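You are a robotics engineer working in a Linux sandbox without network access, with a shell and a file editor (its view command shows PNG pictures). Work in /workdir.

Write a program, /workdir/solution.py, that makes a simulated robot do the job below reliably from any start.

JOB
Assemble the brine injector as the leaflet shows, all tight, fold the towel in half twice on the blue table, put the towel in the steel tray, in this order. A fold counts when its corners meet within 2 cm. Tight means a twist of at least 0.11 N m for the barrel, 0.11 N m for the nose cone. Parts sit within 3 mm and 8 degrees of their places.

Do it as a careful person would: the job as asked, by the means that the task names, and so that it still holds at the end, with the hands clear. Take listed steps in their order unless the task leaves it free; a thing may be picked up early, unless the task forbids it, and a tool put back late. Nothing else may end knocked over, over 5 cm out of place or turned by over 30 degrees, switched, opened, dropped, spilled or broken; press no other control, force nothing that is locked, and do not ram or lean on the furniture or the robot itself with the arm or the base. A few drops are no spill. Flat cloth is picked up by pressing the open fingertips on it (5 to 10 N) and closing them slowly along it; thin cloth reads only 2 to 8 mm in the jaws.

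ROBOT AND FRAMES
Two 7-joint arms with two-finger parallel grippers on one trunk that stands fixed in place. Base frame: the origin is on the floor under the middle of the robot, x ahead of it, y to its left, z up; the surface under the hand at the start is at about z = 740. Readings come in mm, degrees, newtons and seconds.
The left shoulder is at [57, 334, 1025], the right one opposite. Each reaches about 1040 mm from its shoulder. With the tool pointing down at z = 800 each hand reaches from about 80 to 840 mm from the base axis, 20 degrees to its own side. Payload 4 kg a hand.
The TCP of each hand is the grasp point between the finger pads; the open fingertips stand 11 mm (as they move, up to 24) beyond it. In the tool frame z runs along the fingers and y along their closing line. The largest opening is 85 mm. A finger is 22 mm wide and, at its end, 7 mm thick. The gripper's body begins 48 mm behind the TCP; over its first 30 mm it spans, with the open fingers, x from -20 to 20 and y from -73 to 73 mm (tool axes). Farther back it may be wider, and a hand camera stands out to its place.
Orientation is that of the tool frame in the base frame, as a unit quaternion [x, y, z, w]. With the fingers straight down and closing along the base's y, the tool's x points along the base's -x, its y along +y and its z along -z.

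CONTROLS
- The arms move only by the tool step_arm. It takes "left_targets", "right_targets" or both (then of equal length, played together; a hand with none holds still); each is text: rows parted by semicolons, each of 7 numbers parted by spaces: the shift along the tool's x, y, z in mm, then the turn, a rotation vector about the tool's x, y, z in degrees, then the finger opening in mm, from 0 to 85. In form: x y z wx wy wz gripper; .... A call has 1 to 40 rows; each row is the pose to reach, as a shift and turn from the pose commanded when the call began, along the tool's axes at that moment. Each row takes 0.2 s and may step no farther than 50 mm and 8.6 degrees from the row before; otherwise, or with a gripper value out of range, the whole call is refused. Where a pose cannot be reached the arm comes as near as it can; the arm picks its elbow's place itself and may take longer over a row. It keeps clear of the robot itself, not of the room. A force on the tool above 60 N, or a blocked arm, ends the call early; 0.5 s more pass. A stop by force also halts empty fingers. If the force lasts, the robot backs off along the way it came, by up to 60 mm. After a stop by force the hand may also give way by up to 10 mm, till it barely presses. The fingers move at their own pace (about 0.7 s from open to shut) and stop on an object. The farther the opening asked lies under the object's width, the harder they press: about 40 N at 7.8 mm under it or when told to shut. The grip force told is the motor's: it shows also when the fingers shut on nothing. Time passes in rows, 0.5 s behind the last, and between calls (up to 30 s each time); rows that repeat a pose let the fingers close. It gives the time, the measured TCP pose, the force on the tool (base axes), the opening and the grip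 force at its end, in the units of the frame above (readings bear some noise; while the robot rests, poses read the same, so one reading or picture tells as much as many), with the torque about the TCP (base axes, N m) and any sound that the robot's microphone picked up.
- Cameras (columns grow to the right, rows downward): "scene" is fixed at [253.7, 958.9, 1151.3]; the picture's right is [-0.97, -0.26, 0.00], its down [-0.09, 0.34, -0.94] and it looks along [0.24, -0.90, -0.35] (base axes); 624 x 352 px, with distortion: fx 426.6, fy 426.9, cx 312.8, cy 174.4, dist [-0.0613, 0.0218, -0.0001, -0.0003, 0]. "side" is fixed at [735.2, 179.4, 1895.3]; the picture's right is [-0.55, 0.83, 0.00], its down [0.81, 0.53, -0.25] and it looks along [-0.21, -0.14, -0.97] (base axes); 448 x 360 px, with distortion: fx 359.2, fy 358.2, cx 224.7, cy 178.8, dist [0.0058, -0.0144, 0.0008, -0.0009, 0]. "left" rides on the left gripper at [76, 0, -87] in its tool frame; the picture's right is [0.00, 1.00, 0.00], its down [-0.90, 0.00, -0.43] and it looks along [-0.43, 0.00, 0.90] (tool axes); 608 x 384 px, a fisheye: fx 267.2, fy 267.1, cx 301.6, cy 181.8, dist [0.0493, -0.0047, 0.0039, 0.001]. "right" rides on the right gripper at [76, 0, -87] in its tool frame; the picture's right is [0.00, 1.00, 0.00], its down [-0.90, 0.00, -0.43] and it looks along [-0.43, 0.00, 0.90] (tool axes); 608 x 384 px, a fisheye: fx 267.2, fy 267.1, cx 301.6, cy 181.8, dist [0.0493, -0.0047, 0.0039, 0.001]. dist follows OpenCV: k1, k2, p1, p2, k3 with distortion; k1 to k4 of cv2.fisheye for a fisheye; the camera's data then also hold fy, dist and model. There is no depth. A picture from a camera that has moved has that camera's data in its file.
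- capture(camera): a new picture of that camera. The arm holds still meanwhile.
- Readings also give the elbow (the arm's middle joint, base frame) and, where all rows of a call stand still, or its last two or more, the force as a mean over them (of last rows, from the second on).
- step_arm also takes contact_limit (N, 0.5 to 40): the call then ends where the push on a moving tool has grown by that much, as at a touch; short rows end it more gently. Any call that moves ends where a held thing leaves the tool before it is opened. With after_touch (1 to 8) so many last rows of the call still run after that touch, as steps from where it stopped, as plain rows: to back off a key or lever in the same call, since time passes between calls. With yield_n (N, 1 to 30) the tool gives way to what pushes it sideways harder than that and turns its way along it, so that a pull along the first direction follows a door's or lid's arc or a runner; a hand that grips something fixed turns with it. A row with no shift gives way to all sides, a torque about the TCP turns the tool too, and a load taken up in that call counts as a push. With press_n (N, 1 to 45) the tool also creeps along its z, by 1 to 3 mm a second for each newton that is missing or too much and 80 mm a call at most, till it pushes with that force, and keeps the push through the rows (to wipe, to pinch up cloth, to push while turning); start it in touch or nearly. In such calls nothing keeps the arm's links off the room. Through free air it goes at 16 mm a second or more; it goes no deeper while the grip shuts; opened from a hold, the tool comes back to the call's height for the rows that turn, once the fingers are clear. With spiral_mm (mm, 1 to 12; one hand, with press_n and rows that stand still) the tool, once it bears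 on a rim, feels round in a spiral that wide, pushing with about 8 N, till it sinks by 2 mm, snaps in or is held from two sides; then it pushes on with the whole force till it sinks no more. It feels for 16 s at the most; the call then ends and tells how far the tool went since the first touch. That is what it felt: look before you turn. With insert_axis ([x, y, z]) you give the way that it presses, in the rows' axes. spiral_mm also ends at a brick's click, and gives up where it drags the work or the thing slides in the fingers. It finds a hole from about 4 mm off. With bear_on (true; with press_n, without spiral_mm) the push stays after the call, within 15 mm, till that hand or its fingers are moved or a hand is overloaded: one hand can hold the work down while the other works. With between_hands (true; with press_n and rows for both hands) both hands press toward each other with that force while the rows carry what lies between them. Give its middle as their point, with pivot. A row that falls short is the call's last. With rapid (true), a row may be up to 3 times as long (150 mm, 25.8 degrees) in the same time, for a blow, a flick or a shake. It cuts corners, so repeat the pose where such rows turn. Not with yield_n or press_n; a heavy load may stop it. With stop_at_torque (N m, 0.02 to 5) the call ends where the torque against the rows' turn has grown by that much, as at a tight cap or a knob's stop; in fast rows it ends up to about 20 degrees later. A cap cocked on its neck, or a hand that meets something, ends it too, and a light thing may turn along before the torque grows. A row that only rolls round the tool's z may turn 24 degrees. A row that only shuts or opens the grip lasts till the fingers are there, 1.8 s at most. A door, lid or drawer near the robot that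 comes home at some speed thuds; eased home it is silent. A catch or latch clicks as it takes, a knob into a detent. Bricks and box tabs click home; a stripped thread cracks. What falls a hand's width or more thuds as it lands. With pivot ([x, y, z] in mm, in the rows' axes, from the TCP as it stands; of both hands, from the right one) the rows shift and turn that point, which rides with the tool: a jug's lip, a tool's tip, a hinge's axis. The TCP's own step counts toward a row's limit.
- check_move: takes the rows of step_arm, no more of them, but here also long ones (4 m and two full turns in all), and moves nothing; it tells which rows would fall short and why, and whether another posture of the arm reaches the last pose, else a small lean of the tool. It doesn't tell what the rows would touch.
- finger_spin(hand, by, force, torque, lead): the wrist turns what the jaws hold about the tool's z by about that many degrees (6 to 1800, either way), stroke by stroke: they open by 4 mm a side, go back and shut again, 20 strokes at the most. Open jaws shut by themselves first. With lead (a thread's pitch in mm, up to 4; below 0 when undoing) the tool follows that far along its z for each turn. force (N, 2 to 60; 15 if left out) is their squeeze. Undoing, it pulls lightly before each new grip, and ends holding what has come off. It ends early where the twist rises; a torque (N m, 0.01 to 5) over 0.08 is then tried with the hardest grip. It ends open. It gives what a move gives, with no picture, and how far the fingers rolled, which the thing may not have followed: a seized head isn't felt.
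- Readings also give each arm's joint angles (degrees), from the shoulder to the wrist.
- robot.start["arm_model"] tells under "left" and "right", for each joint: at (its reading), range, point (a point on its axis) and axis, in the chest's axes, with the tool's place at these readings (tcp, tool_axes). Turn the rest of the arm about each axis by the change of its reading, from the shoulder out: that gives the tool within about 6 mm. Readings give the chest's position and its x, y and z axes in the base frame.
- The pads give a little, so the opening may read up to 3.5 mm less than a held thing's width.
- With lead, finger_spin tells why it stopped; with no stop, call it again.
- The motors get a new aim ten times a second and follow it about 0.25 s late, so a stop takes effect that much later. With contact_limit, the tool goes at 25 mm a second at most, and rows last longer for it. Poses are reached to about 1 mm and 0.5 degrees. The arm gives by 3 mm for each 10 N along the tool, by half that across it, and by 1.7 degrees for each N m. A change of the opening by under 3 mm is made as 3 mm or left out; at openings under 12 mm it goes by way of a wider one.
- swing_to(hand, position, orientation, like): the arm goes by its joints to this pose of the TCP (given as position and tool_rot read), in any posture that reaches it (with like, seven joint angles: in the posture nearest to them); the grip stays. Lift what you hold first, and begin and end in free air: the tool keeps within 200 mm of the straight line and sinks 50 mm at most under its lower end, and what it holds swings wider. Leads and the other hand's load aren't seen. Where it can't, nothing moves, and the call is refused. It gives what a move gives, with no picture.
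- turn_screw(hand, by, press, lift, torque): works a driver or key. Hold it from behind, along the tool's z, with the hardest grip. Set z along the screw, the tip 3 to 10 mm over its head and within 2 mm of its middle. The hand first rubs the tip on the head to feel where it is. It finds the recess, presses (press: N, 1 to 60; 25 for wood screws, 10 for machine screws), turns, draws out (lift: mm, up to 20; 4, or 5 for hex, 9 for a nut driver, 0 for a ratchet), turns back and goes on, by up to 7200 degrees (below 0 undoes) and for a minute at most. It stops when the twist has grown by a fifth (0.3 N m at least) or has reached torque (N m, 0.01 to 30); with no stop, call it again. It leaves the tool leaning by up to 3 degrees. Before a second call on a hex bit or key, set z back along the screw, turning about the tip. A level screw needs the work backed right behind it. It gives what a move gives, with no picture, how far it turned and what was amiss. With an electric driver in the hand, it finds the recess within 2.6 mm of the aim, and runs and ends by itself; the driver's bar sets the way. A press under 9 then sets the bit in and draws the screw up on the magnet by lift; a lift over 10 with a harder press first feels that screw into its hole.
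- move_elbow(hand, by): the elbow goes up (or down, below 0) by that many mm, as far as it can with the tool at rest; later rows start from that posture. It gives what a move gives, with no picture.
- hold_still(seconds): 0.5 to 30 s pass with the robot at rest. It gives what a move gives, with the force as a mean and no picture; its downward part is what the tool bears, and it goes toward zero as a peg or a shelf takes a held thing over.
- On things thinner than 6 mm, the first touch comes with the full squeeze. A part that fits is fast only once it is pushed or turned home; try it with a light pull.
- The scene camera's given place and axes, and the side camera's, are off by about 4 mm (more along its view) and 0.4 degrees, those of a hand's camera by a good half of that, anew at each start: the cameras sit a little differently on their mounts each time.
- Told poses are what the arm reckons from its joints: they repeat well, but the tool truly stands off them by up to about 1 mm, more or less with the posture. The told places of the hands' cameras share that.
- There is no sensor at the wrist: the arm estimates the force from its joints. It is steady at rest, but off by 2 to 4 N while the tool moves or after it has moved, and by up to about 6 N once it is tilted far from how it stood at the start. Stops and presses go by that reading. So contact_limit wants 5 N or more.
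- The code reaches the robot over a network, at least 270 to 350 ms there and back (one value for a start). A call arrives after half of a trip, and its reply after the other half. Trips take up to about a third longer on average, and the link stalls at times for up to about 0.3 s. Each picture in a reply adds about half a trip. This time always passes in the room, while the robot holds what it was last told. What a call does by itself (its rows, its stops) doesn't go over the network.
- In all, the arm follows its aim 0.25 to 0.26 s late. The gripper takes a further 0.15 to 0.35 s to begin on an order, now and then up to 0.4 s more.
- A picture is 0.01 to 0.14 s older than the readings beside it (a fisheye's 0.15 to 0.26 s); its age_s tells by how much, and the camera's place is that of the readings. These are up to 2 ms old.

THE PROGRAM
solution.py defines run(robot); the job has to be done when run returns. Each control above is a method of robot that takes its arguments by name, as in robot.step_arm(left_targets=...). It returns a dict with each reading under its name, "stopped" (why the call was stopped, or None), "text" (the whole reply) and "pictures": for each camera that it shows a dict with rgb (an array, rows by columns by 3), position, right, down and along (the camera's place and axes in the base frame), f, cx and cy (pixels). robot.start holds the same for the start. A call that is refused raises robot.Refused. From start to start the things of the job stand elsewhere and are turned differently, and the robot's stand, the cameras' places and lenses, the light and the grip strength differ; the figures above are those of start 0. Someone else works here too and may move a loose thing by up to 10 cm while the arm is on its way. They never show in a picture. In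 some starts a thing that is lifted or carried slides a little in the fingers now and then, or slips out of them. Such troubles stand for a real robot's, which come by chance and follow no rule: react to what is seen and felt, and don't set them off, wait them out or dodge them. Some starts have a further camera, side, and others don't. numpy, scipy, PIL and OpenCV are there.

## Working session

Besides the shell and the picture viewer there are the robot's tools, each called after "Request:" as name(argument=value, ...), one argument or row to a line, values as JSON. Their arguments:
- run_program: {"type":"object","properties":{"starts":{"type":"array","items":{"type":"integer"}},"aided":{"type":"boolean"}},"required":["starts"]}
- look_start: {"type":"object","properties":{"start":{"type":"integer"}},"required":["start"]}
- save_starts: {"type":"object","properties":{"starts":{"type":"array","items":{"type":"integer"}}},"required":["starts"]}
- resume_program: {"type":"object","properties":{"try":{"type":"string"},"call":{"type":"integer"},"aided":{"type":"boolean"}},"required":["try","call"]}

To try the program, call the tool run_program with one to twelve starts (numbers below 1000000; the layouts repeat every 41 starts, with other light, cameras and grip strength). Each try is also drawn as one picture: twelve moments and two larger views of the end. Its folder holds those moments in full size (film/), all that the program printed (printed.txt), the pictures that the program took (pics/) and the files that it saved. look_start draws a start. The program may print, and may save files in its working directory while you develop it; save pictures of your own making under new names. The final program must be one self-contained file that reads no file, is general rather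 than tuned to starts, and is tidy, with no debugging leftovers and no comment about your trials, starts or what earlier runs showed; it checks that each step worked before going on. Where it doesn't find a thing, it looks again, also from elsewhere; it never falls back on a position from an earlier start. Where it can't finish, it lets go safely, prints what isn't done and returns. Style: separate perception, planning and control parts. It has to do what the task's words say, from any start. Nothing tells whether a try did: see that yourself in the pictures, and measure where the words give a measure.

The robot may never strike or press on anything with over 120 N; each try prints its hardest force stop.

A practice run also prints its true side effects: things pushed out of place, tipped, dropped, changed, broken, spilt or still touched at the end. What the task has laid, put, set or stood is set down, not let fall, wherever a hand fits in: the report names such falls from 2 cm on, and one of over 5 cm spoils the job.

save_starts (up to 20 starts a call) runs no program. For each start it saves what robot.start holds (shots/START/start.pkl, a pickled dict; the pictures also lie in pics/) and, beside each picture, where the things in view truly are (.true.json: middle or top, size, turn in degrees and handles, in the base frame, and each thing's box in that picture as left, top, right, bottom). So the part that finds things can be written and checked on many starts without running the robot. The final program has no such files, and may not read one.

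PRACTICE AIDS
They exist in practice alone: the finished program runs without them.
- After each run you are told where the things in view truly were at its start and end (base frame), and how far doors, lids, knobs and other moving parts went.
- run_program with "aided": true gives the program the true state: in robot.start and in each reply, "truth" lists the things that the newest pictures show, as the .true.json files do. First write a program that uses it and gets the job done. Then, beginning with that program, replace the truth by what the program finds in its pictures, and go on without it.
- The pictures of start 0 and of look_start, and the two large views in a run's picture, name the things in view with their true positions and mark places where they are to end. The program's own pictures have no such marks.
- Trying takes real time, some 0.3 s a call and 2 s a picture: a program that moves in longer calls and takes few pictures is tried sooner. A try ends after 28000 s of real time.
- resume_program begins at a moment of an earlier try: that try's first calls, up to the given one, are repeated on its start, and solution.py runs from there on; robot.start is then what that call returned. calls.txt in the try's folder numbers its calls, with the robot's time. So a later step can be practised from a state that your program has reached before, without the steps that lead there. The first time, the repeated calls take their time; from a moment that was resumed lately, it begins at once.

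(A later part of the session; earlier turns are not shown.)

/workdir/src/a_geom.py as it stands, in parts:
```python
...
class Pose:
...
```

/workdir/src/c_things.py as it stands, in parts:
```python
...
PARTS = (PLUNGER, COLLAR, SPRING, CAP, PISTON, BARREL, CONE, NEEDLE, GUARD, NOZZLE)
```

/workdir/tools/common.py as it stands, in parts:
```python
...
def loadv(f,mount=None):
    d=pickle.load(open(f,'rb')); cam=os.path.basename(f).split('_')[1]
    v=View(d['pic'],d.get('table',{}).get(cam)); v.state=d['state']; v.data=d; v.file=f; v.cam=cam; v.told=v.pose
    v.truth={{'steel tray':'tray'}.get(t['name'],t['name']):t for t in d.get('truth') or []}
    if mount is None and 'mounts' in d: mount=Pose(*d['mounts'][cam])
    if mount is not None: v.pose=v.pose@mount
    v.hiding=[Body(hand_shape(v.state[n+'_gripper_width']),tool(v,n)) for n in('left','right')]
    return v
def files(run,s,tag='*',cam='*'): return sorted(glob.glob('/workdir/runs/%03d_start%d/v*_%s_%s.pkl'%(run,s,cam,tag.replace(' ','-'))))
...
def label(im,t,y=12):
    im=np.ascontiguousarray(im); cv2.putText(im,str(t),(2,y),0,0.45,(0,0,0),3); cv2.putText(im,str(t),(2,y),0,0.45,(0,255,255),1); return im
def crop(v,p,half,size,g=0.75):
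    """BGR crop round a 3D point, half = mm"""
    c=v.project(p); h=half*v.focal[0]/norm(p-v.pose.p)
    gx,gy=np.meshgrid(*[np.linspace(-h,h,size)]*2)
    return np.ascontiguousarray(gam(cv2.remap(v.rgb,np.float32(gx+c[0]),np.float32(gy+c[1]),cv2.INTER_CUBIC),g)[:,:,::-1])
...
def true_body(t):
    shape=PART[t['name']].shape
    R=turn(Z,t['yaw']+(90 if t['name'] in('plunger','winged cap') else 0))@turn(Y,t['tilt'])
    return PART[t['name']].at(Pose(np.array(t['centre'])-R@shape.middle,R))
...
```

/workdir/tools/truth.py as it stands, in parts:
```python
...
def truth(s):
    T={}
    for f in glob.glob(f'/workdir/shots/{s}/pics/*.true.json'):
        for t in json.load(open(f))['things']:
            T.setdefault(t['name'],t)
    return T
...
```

```bash
cd /workdir && cat exp/dbg.py exp/e4.py tools/common.py tools/fake.py tools/build.sh tools/par.sh tmp/t2.py tmp/t3.py
```

```text
# ---- practice only ----
import pickle, time, traceback
np.set_printoptions(precision=1, suppress=True, linewidth=170)
LOG = open('log.txt', 'w')
TRUTH = {}
COUNT = [0]
TAG = ['']
PART = {p.name: p for p in PARTS}
def log(*a): print(*a, file=LOG, flush=True)
def take_truth(r):
    for t in r.get('truth') or []:
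        TRUTH[{'steel tray': 'tray'}.get(t['name'], t['name'])] = t
class Spy:
    def __init__(self, robot):
        self.robot, self.start, self.Refused = robot, robot.start, robot.Refused
        self.last = robot.start; self.n = 0; self.rig = None
        take_truth(robot.start)
        pickle.dump(robot.start, open('start.pkl', 'wb'))
    def __getattr__(self, name):
        def call(**kw):
            t0 = self.last.get('t', 0)
            try:
                r = getattr(self.robot, name)(**kw)
            except self.robot.Refused as e:
                log('REFUSED', name, {k: v for k, v in kw.items() if 'targets' not in k}, e); raise
            self.n += 1
            take_truth(r)
            if name == 'capture':
                COUNT[0] += 1
                state = {k: v for k, v in self.last.items() if k not in ('pictures', 'text', 'truth', 'arm_model')}
                extra = {}
                if self.rig:
                    extra = dict(things={k: (b.pose.p, b.pose.R) for k, b in self.rig.things.items()},
                                 mounts={a.name: (a.mount.p, a.mount.R) for a in self.rig.arms},
                                 loads={a.name: a.load and (a.load.pose.p, a.load.pose.R) for a in self.rig.arms},
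                                 table=dict(self.rig.table_colours))
                f = 'v%03d_%s_%s.pkl' % (COUNT[0], kw['camera'], TAG[0].replace(' ', '-'))
                pickle.dump({'pic': r['pictures'][kw['camera']], 'state': state, 'truth': r.get('truth'), **extra}, open(f, 'wb'))
                log('  #%d %s' % (self.n, f))
            elif 'left_position' in r:
                self.last = r
                hands = [h for h in ('left', 'right') if kw.get('hand') == h or h + '_targets' in kw] or ['left']
                text = [l for l in r['text'].split('\n') if l and not l.startswith(('t:', 'left_', 'right_', 'chest', 'truth'))]
                opts = {k: v for k, v in kw.items() if 'targets' not in k and k not in ('hand', 'position', 'orientation', 'like')}
                log('  #%d %s t=%.1f' % (self.n, name, r['t']), *['%s %s F%s w%.1f' % (h[0], np.array(r[h + '_position']), np.array(r[h + '_ft_force']), r[h + '_gripper_width']) for h in hands],
                    opts or '', ' '.join(text)[:400], ('dq %.0f' % np.abs(np.array(r[kw['hand'] + '_joint angles']) - kw['like']).max()) if 'like' in kw else '')
            return r
        return call
def true_body(name):
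    t = TRUTH[name]; shape = PART[name].shape
    yaw = t['yaw'] + (90 if name in ('plunger', 'winged cap') else 0)
    R = turn(Z, yaw) @ turn(Y, t['tilt'])
    return PART[name].at(Pose(np.array(t['centre']) - R @ shape.middle, R))
def run(robot):
    robot = Spy(robot); rig = robot.rig = Rig(robot); L, R = rig.arms
    V = [rig.view(a, robot.start['pictures'][a.name]) for a in rig.arms]
    table, _ = locate_table(V)
    rig.things['lid'] = Body(Shape(Box((0, -600, 0), (340, 500, 265))), table)
    TAG[0] = 'over'
    for arm, y in ((L, 330), (R, -170)):
        poses = [Pose(vec(table.p[0] + dx, table.p[1] + y, 1065), down(yaw, pitch)) for dx in (-30, -80, -130, -200) for yaw in (160, 180, 200) for pitch in (-20, -30)]
        try:
            rig.travel(arm, *rig.planner.best_of(arm, poses, np.arange(len(poses)) / 12))
        except Exception as e: log('FAIL', repr(e))
        V.append(rig.look(arm))
    del rig.things['lid']
    tray, _ = locate_slab(V, 'white', (-127, -107), (127, 107), 20, np.arange(-90, 90, 6))
    for v in V: v.hiding.append(Body(Shape(Box((-120, -100, 0), (120, 100, 20))), tray)); del v.open_to_view
    leaf, sc = locate_leaflet(V); log('leaf', leaf.p, bearing(leaf.R[:, 0]), sc)
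    rig.things['leaflet'] = Body(Shape(Box((0, -215, -15), (300, 215, 8))), leaf @ Pose(np.zeros(3), LEAFLET_LEAN))
    S = np.array(TRUTH['blue table']['top']) + [-50, 245, 0]
    rig.things['stand'] = Body(STAND, Pose(S))
    def go(arm, poses, costs=0.0):
        best = rig.planner.best_of(arm, poses, costs)
        if best is None: log('FAIL no pose', TAG[0]); return False
        try: rig.travel(arm, *best); return True
        except Trouble as e: log('FAIL', TAG[0], e); return False
    rig.things['tall'] = Body(Shape(Box((-340, 50, 0), (200, 615, 135))), table)
    TAG[0] = 'park'; go(R, [Pose(vec(x, -400, 1000), down(yaw)) for x in (400, 500) for yaw in (150, 180, 210)])
    for x in (20, -130, -270):
        TAG[0] = 'survey'
        C = [(yaw, pitch, d) for yaw in (165, 180, 195) for pitch in (0, -10, -20, -30, -40) for d in (300, 340, 380)]
        if go(L, [viewpoint(table @ vec(x, 360, 0), d, down(yaw, pitch), 14) for yaw, pitch, d in C], np.array([abs(p + 10) / 20 + (d - 300) / 60 for _, p, d in C])): rig.look(L)
    del rig.things['tall']
    for n in SHAPES:
        if n in TRUTH: rig.things[n] = true_body(n)
    TAG[0] = 'stand'
    for yaw in (250, 160, 70):
        if go(L, [viewpoint(S + [-10, 0, 35], d, down(yaw + dy, pitch)) for d in (215, 240) for dy in (-15, 0, 15) for pitch in (0, -15, 15)]): rig.look(L)
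    for n in SHAPES:
        if n not in rig.things: continue
        TAG[0] = n; b = rig.things[n]
        C = [(yaw, pitch, d) for yaw in range(0, 360, 20) for pitch in (0, -20, 20, -40, 40) for d in (165, 200)]
        if go(L, [viewpoint(b.middle, d, down(yaw, pitch), 2) for yaw, pitch, d in C], np.array([abs(p) / 25 + (d - 165) / 40 for _, p, d in C])):
            rig.look(L)
            P = L.pose
            if go(L, [P.shifted(P.R @ vec(dx, dy, -dz)) for dy in (-75, 75) for dx, dz in ((-45, 0), (-45, 30), (-45, 60))]): rig.look(L)
    TAG[0] = 'helper'
    go(L, [Pose(vec(450, 500, 1000), down(yaw)) for yaw in range(0, 360, 30)])
    for yaw in (-90, -120):
        if go(R, [viewpoint(S + [0, 0, 110], d, down(yaw + dy, pitch), 18) for d in (210, 240) for dy in (-10, 0, 10) for pitch in (-55, -65, -75)]): rig.look(R)
    log('done')
import sys,glob,pickle,json,os,time
sys.path.insert(0,'/workdir/src'); sys.path.insert(0,'/workdir/tools')
for _f in sorted(glob.glob('/workdir/src/*.py')): exec(compile(open(_f).read(),_f,'exec'))
from mont import mont
from truth import truth,starts
np.set_printoptions(precision=2,suppress=True,linewidth=170)
I=Pose(np.zeros(3))
def tool(v,n): return Pose(v.state[n+'_position'],Rotation.from_quat(v.state[n+'_tool_rot']).as_matrix())
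def loadv(f,mount=None):
    d=pickle.load(open(f,'rb')); cam=os.path.basename(f).split('_')[1]
    v=View(d['pic'],d.get('table',{}).get(cam)); v.state=d['state']; v.data=d; v.file=f; v.cam=cam; v.told=v.pose
    v.truth={{'steel tray':'tray'}.get(t['name'],t['name']):t for t in d.get('truth') or []}
    if mount is None and 'mounts' in d: mount=Pose(*d['mounts'][cam])
    if mount is not None: v.pose=v.pose@mount
    v.hiding=[Body(hand_shape(v.state[n+'_gripper_width']),tool(v,n)) for n in('left','right')]
    return v
def files(run,s,tag='*',cam='*'): return sorted(glob.glob('/workdir/runs/%03d_start%d/v*_%s_%s.pkl'%(run,s,cam,tag.replace(' ','-'))))
def runstarts(run): return sorted(int(d.split('start')[1]) for d in glob.glob('/workdir/runs/%03d_start*'%run))
def start_views(s,run=None):
    st=pickle.load(open(f'/workdir/shots/{s}/start.pkl' if run is None else '/workdir/runs/%03d_start%d/start.pkl'%(run,s),'rb'))
    class Rb: start=st
    rig=Rig(Rb)
    return rig,[rig.view(a,st['pictures'][a.name]) for a in rig.arms]
def rectify(v,origin,ax,ay,w,h,s):
    gx,gy=np.meshgrid(np.arange(int(w*s))/s,np.arange(int(h*s))/s)
    P=origin+gx[...,None]*ax+gy[...,None]*ay
    uv=v.project(P).astype(np.float32)
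    return cv2.remap(v.rgb,uv[...,0],uv[...,1],cv2.INTER_LANCZOS4)
def save(f,rgb): cv2.imwrite(f,np.ascontiguousarray(rgb[:,:,::-1]))
def grid(im,s,x0,y0,step=20):
    im=np.ascontiguousarray(im)
    for x in range(int(np.ceil(x0/step))*step,int(x0+im.shape[1]/s),step):
        cv2.line(im,(int((x-x0)*s),0),(int((x-x0)*s),im.shape[0]),(0,255,0),1); cv2.putText(im,str(x),(int((x-x0)*s)+2,10),0,0.4,(255,255,0))
    for y in range(int(np.ceil(y0/step))*step,int(y0+im.shape[0]/s),step):
        cv2.line(im,(0,int((y-y0)*s)),(im.shape[1],int((y-y0)*s)),(0,255,0),1); cv2.putText(im,str(y),(2,int((y-y0)*s)-2),0,0.4,(255,255,0))
    return im
def gam(im,g=0.6): return (255*(im/255.)**g).astype(np.uint8)
def label(im,t,y=12):
    im=np.ascontiguousarray(im); cv2.putText(im,str(t),(2,y),0,0.45,(0,0,0),3); cv2.putText(im,str(t),(2,y),0,0.45,(0,255,255),1); return im
def crop(v,p,half,size,g=0.75):
    """BGR crop round a 3D point, half = mm"""
    c=v.project(p); h=half*v.focal[0]/norm(p-v.pose.p)
    gx,gy=np.meshgrid(*[np.linspace(-h,h,size)]*2)
    return np.ascontiguousarray(gam(cv2.remap(v.rgb,np.float32(gx+c[0]),np.float32(gy+c[1]),cv2.INTER_CUBIC),g)[:,:,::-1])
def draw(v,bodies,p,half,size,g=0.75):
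    im=crop(v,p,half,size,g); c=v.project(p); h=half*v.focal[0]/norm(p-v.pose.p)
    for b in bodies:
        pts,_,_=outline(b.shape,b.pose,v.pose.p,(),half/25)
        for q in (v.project(pts)-c+h)*(size-1)/(2*h):
            x,y=q.round().astype(int)
            if 0<=x<size and 0<=y<size: im[y:y+2,x:x+2]=(0,255,0)
    return im
def overlay(s,scale=4,pad=14,size=None):
    pts=s.project(s.body.pose@s.local)
    if len(pts)==0: return np.zeros((50,50,3),np.uint8)
    lo=np.maximum(pts.min(0)-pad,0).astype(int); hi=(pts.max(0)+pad).astype(int)
    crop=gam(s.view.rgb,0.75)[lo[1]:hi[1],lo[0]:hi[0],::-1]
    if size: scale=size/max(crop.shape[:2])
    im=cv2.resize(crop,None,fx=scale,fy=scale,interpolation=cv2.INTER_CUBIC)
    for p,e,t in zip(pts,s.edges,s.trust):
        q=((p-lo+0.5)*scale-0.5).round().astype(int); cv2.circle(im,tuple(map(int,q)),1,(0,0,255),-1)
        if t>0.3: q=((e-lo+0.5)*scale-0.5).round().astype(int); cv2.circle(im,tuple(map(int,q)),1,(0,255,0),-1)
    return im
def tune(build,d,free,reach=(4,3,2,1.5,1.5),verbose=True):
    """build(d) -> list of lists of sightings. Coordinate search on dims."""
    d=np.array(d,float)
    def cost(dd,r):
        num=den=0
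        for S in build(dd):
            fit(S,(r,r))
            for s in S:
                e=s.linearise()[0]; num+=(s.trust*np.exp(-0.5*(e/(0.45*r))**2)).sum(); den+=len(e)
        return -num/den
    for r in reach:
        h=0.17*r
        for i in free:
            e=np.zeros(len(d)); e[i]=h
            a,b,c=cost(d-e,r),cost(d,r),cost(d+e,r)
            cur=a-2*b+c
            st=np.clip(0.5*(a-c)/cur,-1.5,1.5) if cur>1e-5 else (np.sign(a-c) if abs(a-c)>1e-3 else 0)
            d=d+st*e
        if verbose: print(r,d,round(cost(d,r),3),flush=True)
    return d
def true_body(t):
    shape=PART[t['name']].shape
    R=turn(Z,t['yaw']+(90 if t['name'] in('plunger','winged cap') else 0))@turn(Y,t['tilt'])
    return PART[t['name']].at(Pose(np.array(t['centre'])-R@shape.middle,R))
PART={p.name:p for p in PARTS}
"""Kinematic stand-in for the robot: catches coding errors before a real try."""
import sys,pickle,json,glob,os,copy,time
import numpy as np
from scipy.spatial.transform import Rotation
sys.path.insert(0,'/workdir/tools')
from truth import truth
class Refused(Exception): pass
class Fake:
    Refused=Refused
    def __init__(self,s,G):
        self.G=G; self.start=pickle.load(open(f'/workdir/shots/{s}/start.pkl','rb')); self.start['truth']=list(truth(s).values())
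        self.r={k:v for k,v in self.start.items() if k not in('pictures','truth')}; self.r['stopped']=None; self.r['text']=''
        self.K={n:G['Kinematics'](self.start,n) for n in('left','right')}
    def pose(self,n): return self.G['Pose'](self.r[n+'_position'],Rotation.from_quat(self.r[n+'_tool_rot']).as_matrix())
    def swing_to(self,hand,position,orientation,like):
        self.r=dict(self.r); self.r['t']+=1.3+np.abs(np.array(like)-self.r[hand+'_joint angles']).max()/20
        self.r[hand+'_position']=position; self.r[hand+'_tool_rot']=orientation; self.r[hand+'_joint angles']=like; return self.r
    def step_arm(self,**kw):
        self.r=dict(self.r)
        for n in('left','right'):
            if n+'_targets' in kw:
                rows=np.array([[float(x) for x in r.split()] for r in kw[n+'_targets'].split(';')]); assert len(rows)<=40
                P=self.pose(n)@self.G['Pose'](rows[-1,:3],self.G['from_rotvec'](rows[-1,3:6]))
                self.r[n+'_position']=P.p.tolist(); self.r[n+'_tool_rot']=Rotation.from_matrix(P.R).as_quat().tolist(); self.r[n+'_gripper_width']=rows[-1,6]
                q,c=self.K[n].postures([P]); c=c[0]+np.abs(q[0]-self.r[n+'_joint angles']).max(-1)/3
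                if np.isinf(c.min()): print('FAKE: out of reach',n,P.p)
                else: self.r[n+'_joint angles']=q[0,c.argmin()].tolist()
        self.r['t']+=0.8+0.2*len(rows); return self.r
    def capture(self,camera): return {'pictures':{camera:self.start['pictures'][camera]},'stopped':None,'text':''}
if __name__=='__main__':
    os.makedirs('/workdir/tmp/fake',exist_ok=True); os.chdir('/workdir/tmp/fake')
    for s in sys.argv[1:]:
        for f in glob.glob('*.pkl'): os.remove(f)
        G={}; exec(compile(open('/workdir/solution.py').read(),'solution.py','exec'),G); t=time.time()
        F=Fake(int(s),G); G['run'](F); print(s,'sim %.0f cpu %.1f'%(F.r['t'],time.time()-t),[l.strip() for l in open('log.txt') if 'FAIL' in l])
#!/bin/sh
cd /workdir
if [ -n "$1" ]; then cat src/*.py exp/dbg.py "$@" > solution.py; else cat src/*.py > solution.py; fi
python -m py_compile solution.py && wc -l solution.py
#!/bin/bash
# par.sh script starts... : run on two cores
S=$1; shift; export OMP_NUM_THREADS=1 OPENBLAS_NUM_THREADS=1
printf '%s\n' "$@" | xargs -P2 -n1 python $S
import sys; sys.path.insert(0,'tools')
from common import *
C=pickle.load(open('tmp/cal.pkl','rb')); MM=pickle.load(open('tmp/mounts5.pkl','rb')); F={}
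np.set_printoptions(precision=1)
for s in runstarts(5):
    rig,V=start_views(s,5)
    for v,n in zip(V,('left','right')): v.pose=v.pose@Pose(MM[s][n])
    V+=[loadv(files(5,s,'over',n)[0],Pose(MM[s][n])) for n in('left','right')]
    T=dict(truth(s)); [T.update(v.truth) for v in V[2:]]
    t=time.time(); f=find_furniture(V); out='%2d'%s
    for n,tn in(('table top','blue table'),('board','drying board'),('tray','tray'),('leaflet','leaflet')):
        b,sc=f[n]; tr=T[tn]; out+=' | %s %.2f %s %.1f'%(n[:5],sc,b.middle[:2]-np.array(tr.get('centre',tr.get('top'))[:2]),wrap(bearing(b.pose.R[:,1])-tr['yaw'],180))
    b,sc=f['stand']; print(out,'| st %.2f'%sc,b.pose.p-C[s][2],'%.1f'%bearing(b.pose.R[:,0]),'%.1fs'%(time.time()-t))
    F[s]={n:(b.pose.p,b.pose.R) for n,(b,sc) in f.items()}
pickle.dump(F,open('tmp/furn5.pkl','wb'))
import sys; sys.path.insert(0,'tools')
from common import *
MM=pickle.load(open('tmp/mounts5.pkl','rb')); F=pickle.load(open('tmp/furn5.pkl','rb'))
np.set_printoptions(precision=1)
SH={'table top':TABLE_TOP,'board':BOARD,'tray':TRAY,'leaflet':LEAFLET,'stand':STAND}
def furniture(s): return {'table':TABLE,**{n:Body(SH[n],Pose(*F[s][n])) for n in SH}}
def err(b,t,part):
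    if b is None: return 99,99,'none'
    tb=true_body(t); d=b.middle-tb.middle; tilt=angle_between(b.axis,Z)
    a=abs(tilt-t['tilt']) if not part.either_way_up else min(abs(tilt-t['tilt']),abs(180-tilt-t['tilt']))
    y=wrap(bearing(b.pose.R[:,1])-t['yaw'],180) if part.wings else wrap(bearing(b.axis)-t['yaw']) if t['tilt']>60 else 0
    return norm(d),a,'%s t%.0f/%d y%.0f'%(d,tilt,t['tilt'],y)
if __name__=='__main__':
  ORDER=[CAP,CONE,PISTON,COLLAR,GUARD,NEEDLE,PLUNGER,NOZZLE,BARREL,SPRING]; R={}
  for s in map(int,sys.argv[1:]):
    V=[loadv(f,Pose(MM[s]['left'])) for f in files(5,s,'survey')+files(5,s,'over','left')]
    T=dict(truth(s)); [T.update(v.truth) for v in V]
    things=furniture(s); t0=time.time(); out='%2d'%s
    for p in ORDER:
        b,sc=search(p,V,things); e=err(b,T[p.name],p)
        if b is not None: things[p.name]=b
        out+=' %s %.2f'%(p.name.split()[-1][:4],sc)+(' [%s]'%e[2] if e[0]>4 or e[1]>12 else '')
    print(out,'%.0fs'%(time.time()-t0),flush=True)
    pickle.dump({n:(b.pose.p,b.pose.R) for n,b in things.items()},open('tmp/things5_%d.pkl'%s,'wb'))
```

```bash
cd /workdir && cat tools/truth.py && python -c "
import sys; sys.path.insert(0,'tools')
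from truth import truth
for k,v in truth(0).items(): print(v)
" && cat runs/005_start0/log.txt | head -30; ls runs/005_start0 | head -50
```

```text
import json,glob,os
def truth(s):
    T={}
    for f in glob.glob(f'/workdir/shots/{s}/pics/*.true.json'):
        for t in json.load(open(f))['things']:
            T.setdefault(t['name'],t)
    return T
def starts():
    return sorted(int(x) for x in os.listdir('/workdir/shots'))
if __name__=='__main__':
    names=set()
    for s in starts(): names|=set(truth(s))
    for n in sorted(names):
        print(n)
        for s in starts():
            t=truth(s).get(n)
            if t: print('  ',s,{k:v for k,v in t.items() if k not in('name','box','corners')})
            else: print('  ',s,None)
{'name': 'plunger', 'centre': [634.0, 310.0, 809.0], 'size': [56.0, 16.0, 119.0], 'yaw': -90.0, 'tilt': 0, 'foot_top_z': [750.0, 869.0], 'box': [270, 262, 288, 276]}
{'name': 'dose collar', 'centre': [523.0, 210.0, 747.0], 'size': [21.0, 21.0, 14.0], 'yaw': -112.0, 'tilt': 0, 'foot_top_z': [740.0, 754.0], 'box': [266, 218, 274, 224]}
{'name': 'return spring', 'centre': [573.0, 406.0, 754.0], 'size': [14.0, 14.0, 28.0], 'yaw': 11.0, 'tilt': 0, 'foot_top_z': [740.0, 768.0], 'box': [314, 267, 320, 272]}
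{'name': 'winged cap', 'centre': [509.0, 78.0, 747.0], 'size': [80.0, 36.0, 15.0], 'yaw': 131.0, 'tilt': 0, 'foot_top_z': [740.0, 755.0], 'box': [226, 190, 251, 201]}
{'name': 'piston', 'centre': [484.0, 343.0, 759.0], 'size': [26.0, 26.0, 19.0], 'yaw': 128.0, 'tilt': 0, 'foot_top_z': [750.0, 769.0], 'box': [309, 229, 319, 238]}
{'name': 'barrel', 'centre': [644.0, 432.0, 756.0], 'size': [33.0, 33.0, 80.0], 'yaw': -141.0, 'tilt': 90, 'foot_top_z': [740.0, 773.0], 'box': [305, 281, 320, 309]}
{'name': 'nose cone', 'centre': [761.0, 369.0, 756.0], 'size': [41.0, 41.0, 32.0], 'yaw': 128.0, 'tilt': 0, 'foot_top_z': [740.0, 772.0], 'box': [266, 309, 281, 324]}
{'name': 'needle', 'centre': [569.0, 277.0, 781.0], 'size': [14.0, 14.0, 62.0], 'yaw': -90.0, 'tilt': 0, 'foot_top_z': [750.0, 812.0], 'box': [279, 242, 284, 247]}
{'name': 'needle guard', 'centre': [411.0, 442.0, 747.0], 'size': [14.0, 14.0, 53.0], 'yaw': 40.0, 'tilt': 90, 'foot_top_z': [740.0, 754.0], 'box': [347, 224, 355, 241]}
{'name': 'wide nozzle', 'centre': [382.0, 141.0, 747.0], 'size': [15.0, 15.0, 40.0], 'yaw': -44.0, 'tilt': 90, 'foot_top_z': [740.0, 755.0], 'box': [269, 171, 282, 176]}
{'name': 'towel', 'centre': [558.0, -160.0, 761.0], 'corners': [[647.0, -180.0, 750.0], [632.0, -96.0, 741.0], [453.0, -79.0, 743.0], [493.0, -271.0, 756.0]], 'top_z': 810.0, 'own_corners': [[557.0, -99.0, 745.0], [647.0, -180.0, 750.0], [607.0, -212.0, 762.0], [453.0, -79.0, 743.0]], 'lies_open': 0.3, 'box': [145, 134, 208, 198]}
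{'name': 'blue table', 'top': [680.0, -75.0, 740.0], 'size': [1230.0, 680.0], 'yaw': -90.0}
{'name': 'tray', 'top': [592.0, -392.0, 744.0], 'size': [209.0, 249.0], 'yaw': -92.0}
{'name': 'drying board', 'centre': [509.0, 310.0, 755.0], 'size': [120.0, 310.0, 30.0], 'yaw': -90.0, 'tilt': 0, 'foot_top_z': [740.0, 770.0], 'box': [257, 185, 337, 288]}
  #1 swing_to t=8.4 l [ 632.8  255.1 1065. ] F[ 0.3 -0.7  0.5] w85.2   dq 2
  #2 v001_left_over.pkl
  #3 swing_to t=19.3 r [ 633.  -244.5 1065.2] F[-0.9  0.8 -0.1] w85.2   dq 2
  #4 v002_right_over.pkl
leaf [714.   42.7 740. ] 0.0 0.8695851023703307
  #5 swing_to t=24.5 r [ 499.9 -400.5 1000.1] F[ 0.4 -1.2  0.2] w85.2   dq 1
  #6 swing_to t=26.0 l [634.3 298.8 940.8] F[ 0.5 -0.9  0.1] w85.2   dq 1
  #7 v003_left_survey.pkl
  #8 swing_to t=28.8 l [484.2 298.1 941.4] F[ 0.2 -0.6  0.8] w85.2   dq 2
  #9 v004_left_survey.pkl
  #10 swing_to t=31.0 l [377.9 289.1 946.5] F[ 1.1 -1.  -1.8] w85.2   dq 3
  #11 v005_left_survey.pkl
  #12 swing_to t=35.4 l [631.4 186.7 891.5] F[-1.6  0.6 -2.2] w85.2   dq 1
  #13 v006_left_stand.pkl
  #14 swing_to t=38.8 l [580.7 173.3 911.6] F[ 0.3 -0.6  0.1] w85.2   dq 3
  #15 v007_left_stand.pkl
  #16 swing_to t=44.7 l [618.1 149.3 891.5] F[0.1 0.  0.1] w85.2   dq 1
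  #17 v008_left_stand.pkl
  #18 swing_to t=47.4 l [631.8 319.5 872.7] F[-0.4 -0.3 -0.2] w85.2   dq 1
  #19 v009_left_plunger.pkl
  #20 swing_to t=49.7 l [550.  350.8 982.9] F[ 0.  -0.3 -1.1] w85.2   dq 1
  #21 swing_to t=51.1 l [550.4 350.6 932.4] F[1.4 0.  0.5] w85.2   dq 1
  #22 v010_left_plunger.pkl
  #23 swing_to t=54.3 l [530.6 215.9 810.4] F[ 1.2  0.5 -0.3] w85.2   dq 1
  #24 v011_left_dose-collar.pkl
  #25 swing_to t=56.5 l [516.5 302.  870.9] F[ 0.3 -0.4 -1.4] w85.2   dq 1
  #26 v012_left_dose-collar.pkl
  #27 swing_to t=59.0 l [580.4 412.2 868. ] F[-0.5 -0.1 -0.9] w85.2   dq 1
  #28 swing_to t=60.3 l [580.7 412.3 817.9] F[ 0.2 -2.2  0.4] w85.2   dq 1
  #29 v013_left_return-spring.pkl
calls.txt
film
film.png
log.txt
pics
printed.txt
solution.py
start.pkl
v001_left_over.pkl
v002_right_over.pkl
v003_left_survey.pkl
v004_left_survey.pkl
v005_left_survey.pkl
v006_left_stand.pkl
v007_left_stand.pkl
v008_left_stand.pkl
v009_left_plunger.pkl
v010_left_plunger.pkl
v011_left_dose-collar.pkl
v012_left_dose-collar.pkl
v013_left_return-spring.pkl
v014_left_return-spring.pkl
v015_left_winged-cap.pkl
v016_left_winged-cap.pkl
v017_left_piston.pkl
v018_left_piston.pkl
v019_left_barrel.pkl
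v020_left_barrel.pkl
v021_left_nose-cone.pkl
v022_left_nose-cone.pkl
v023_left_needle.pkl
v024_left_needle.pkl
v025_left_needle-guard.pkl
v026_left_needle-guard.pkl
v027_left_wide-nozzle.pkl
v028_left_wide-nozzle.pkl
v029_right_helper.pkl
v030_right_helper.pkl
```

View /workdir/tmp/leaf1.png

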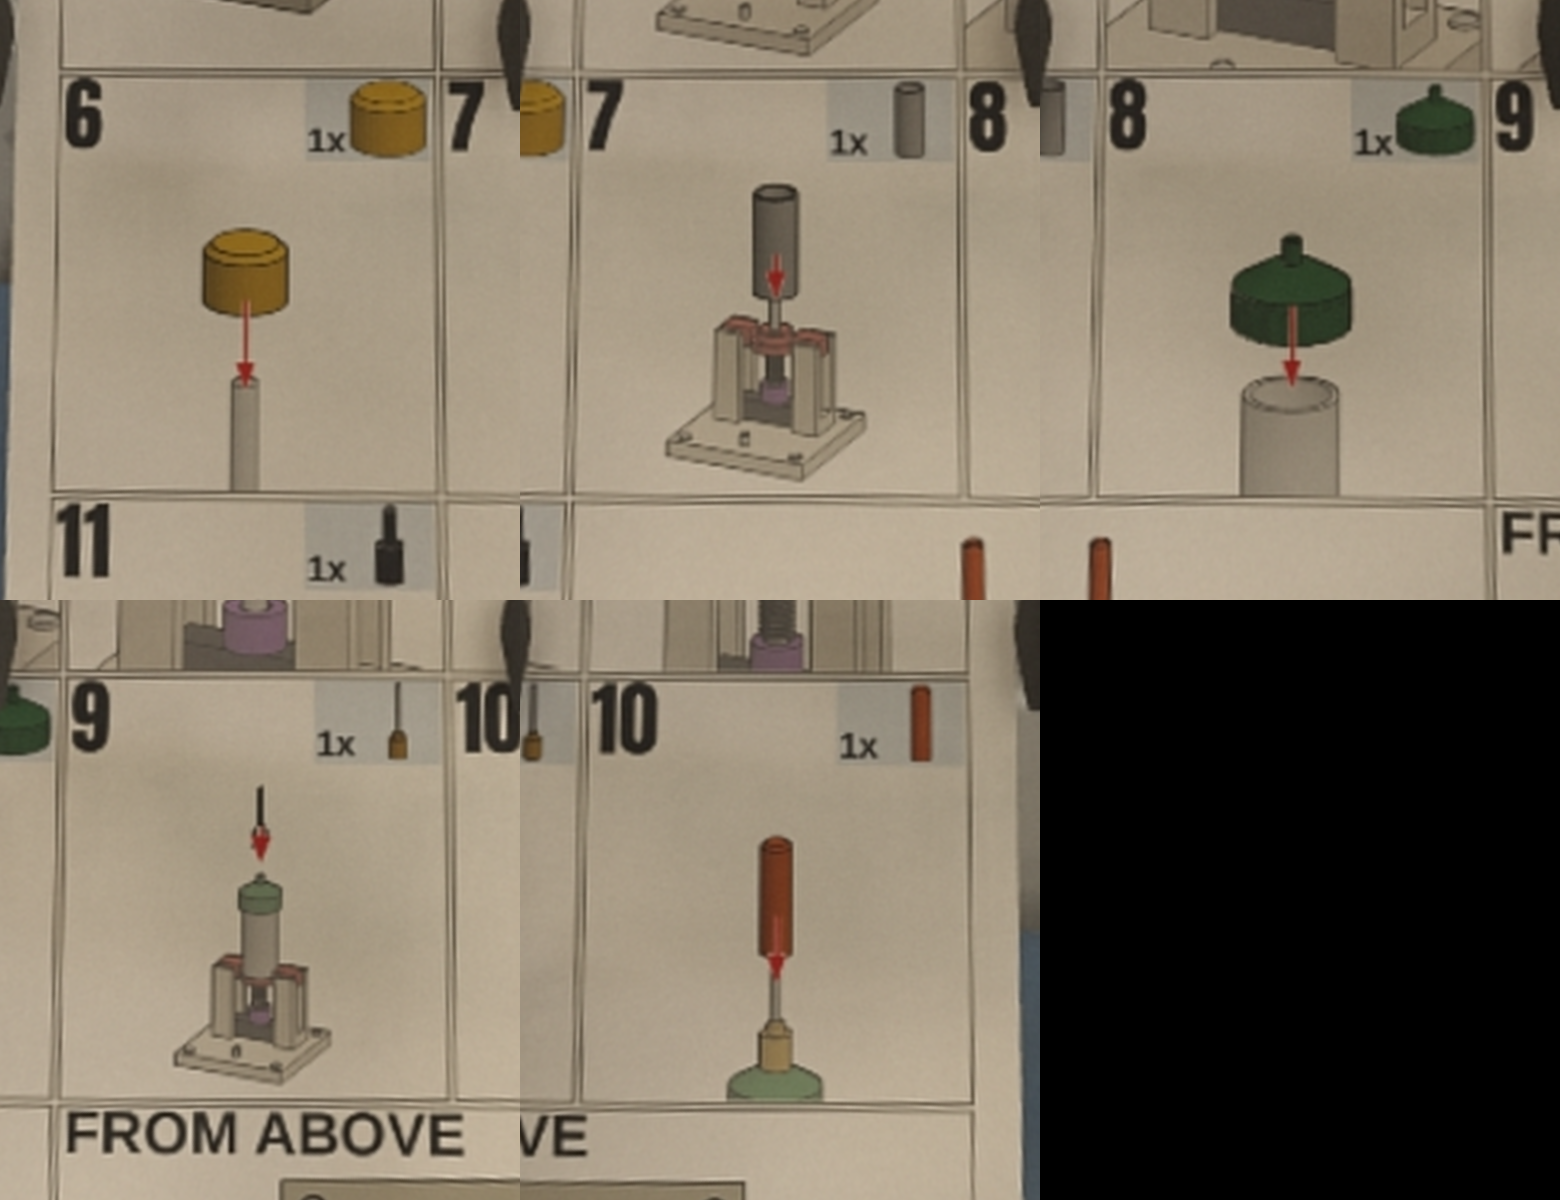

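View /workdir/tmp/leaf0.png

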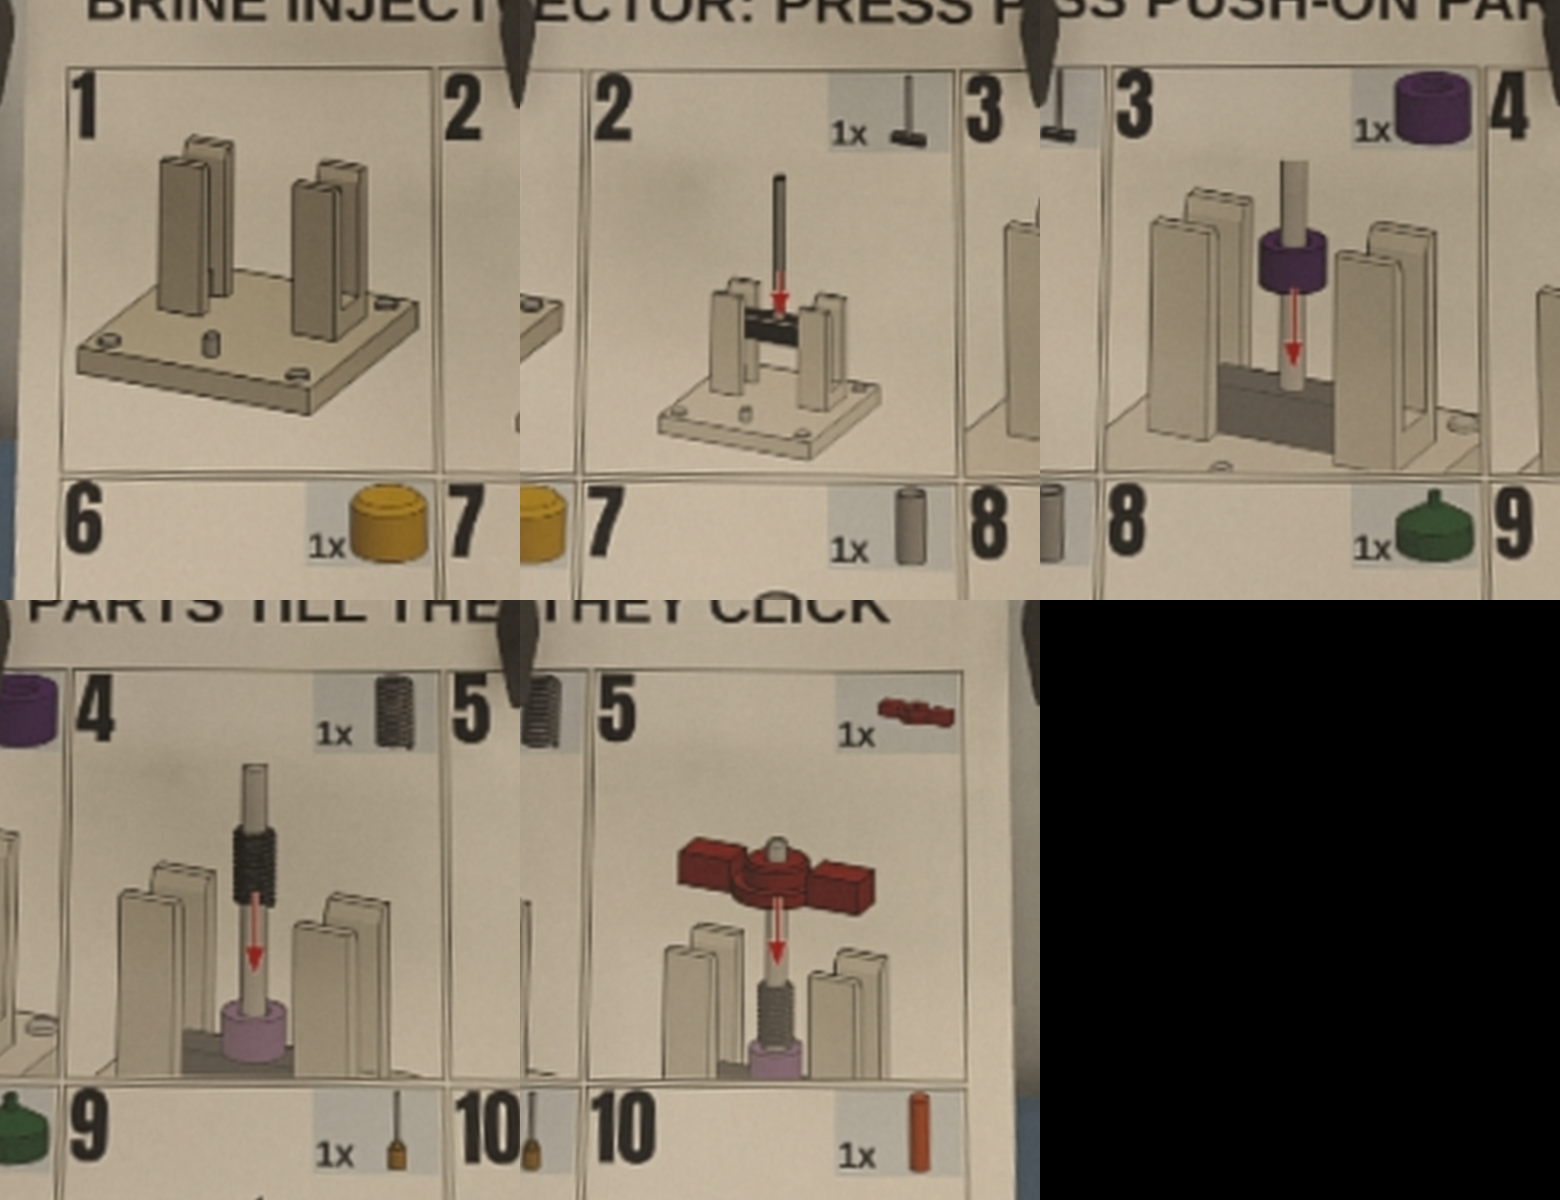

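View /workdir/tmp/leaf2.png

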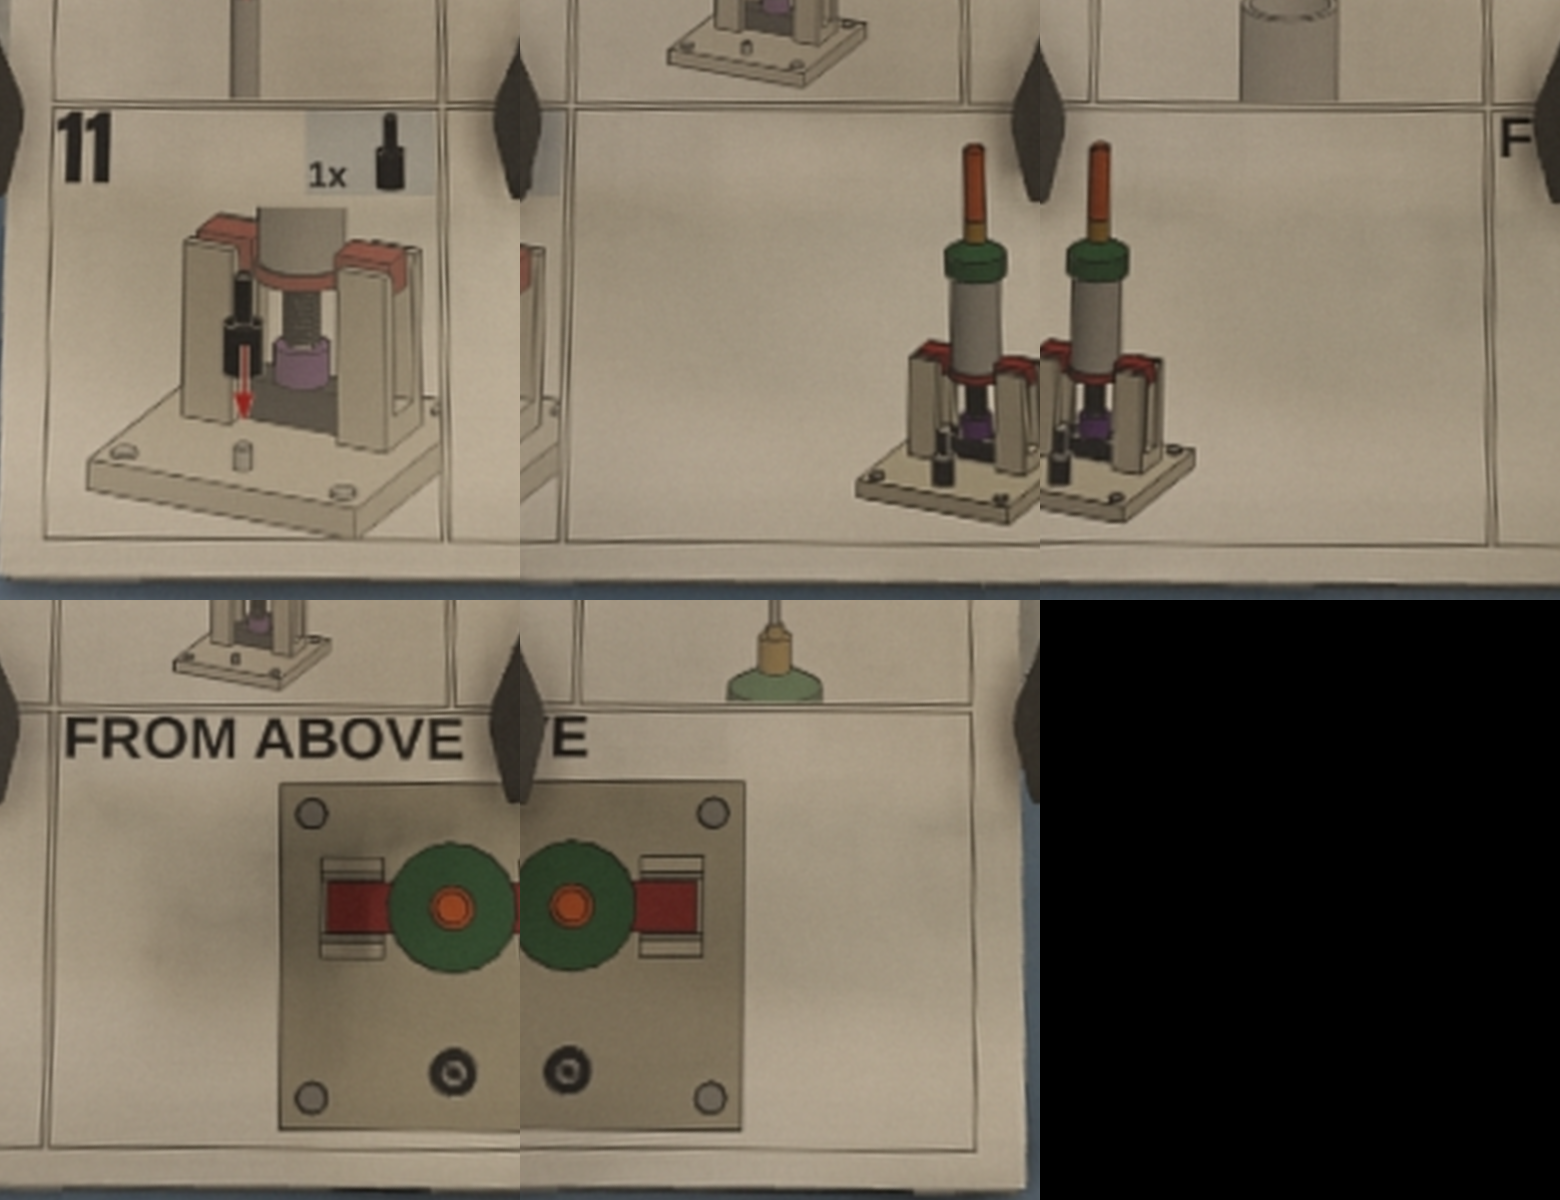

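```bash
cd /workdir && cat tools/mont.py && cat > tmp/t4.py <<'EOF'
import sys; sys.path.insert(0,'tools')
from common import *
MM=pickle.load(open('tmp/mounts5.pkl','rb'))
ims=[]
for p in PARTS:
    for s in (0,10,19):
        f=files(5,s,p.name)
        if not f: continue
        v=loadv(f[0],Pose(MM[s]['left']))
        if p.name not in v.truth: continue
        b=true_body(v.truth[p.name])
        ims.append(label(crop(v,b.middle,p.shape.extent*1.15+3,260,0.65),'%s %d'%(p.name,s)))
rows=[np.hstack((ims[i:i+6]+[ims[0]*0]*6)[:6]) for i in range(0,len(ims),6)]
cv2.imwrite('tmp/a.png',np.vstack(rows))
EOF
python tmp/t4.py
```

```text
import sys, cv2, numpy as np
def mont(files, cols, out, scale=1.0, labels=True):
    ims=[]
    for f in files:
        im=cv2.imread(f) if isinstance(f,str) else f
        if im is None: continue
        if scale!=1: im=cv2.resize(im,None,fx=scale,fy=scale,interpolation=cv2.INTER_CUBIC if scale>1 else cv2.INTER_AREA)
        im=im.copy()
        if labels and isinstance(f,str): cv2.putText(im,'/'.join(f.split('/')[-3:])[-34:],(3,12),cv2.FONT_HERSHEY_SIMPLEX,0.4,(0,255,255),1)
        ims.append(im)
    h=max(i.shape[0] for i in ims); w=max(i.shape[1] for i in ims)
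    rows=(len(ims)+cols-1)//cols
    M=np.zeros((rows*h,cols*w,3),np.uint8)
    for k,i in enumerate(ims):
        M[(k//cols)*h:(k//cols)*h+i.shape[0],(k%cols)*w:(k%cols)*w+i.shape[1]]=i
    cv2.imwrite(out,M)
if __name__=='__main__':
    mont(sys.argv[4:],int(sys.argv[2]),sys.argv[1],float(sys.argv[3]))
```

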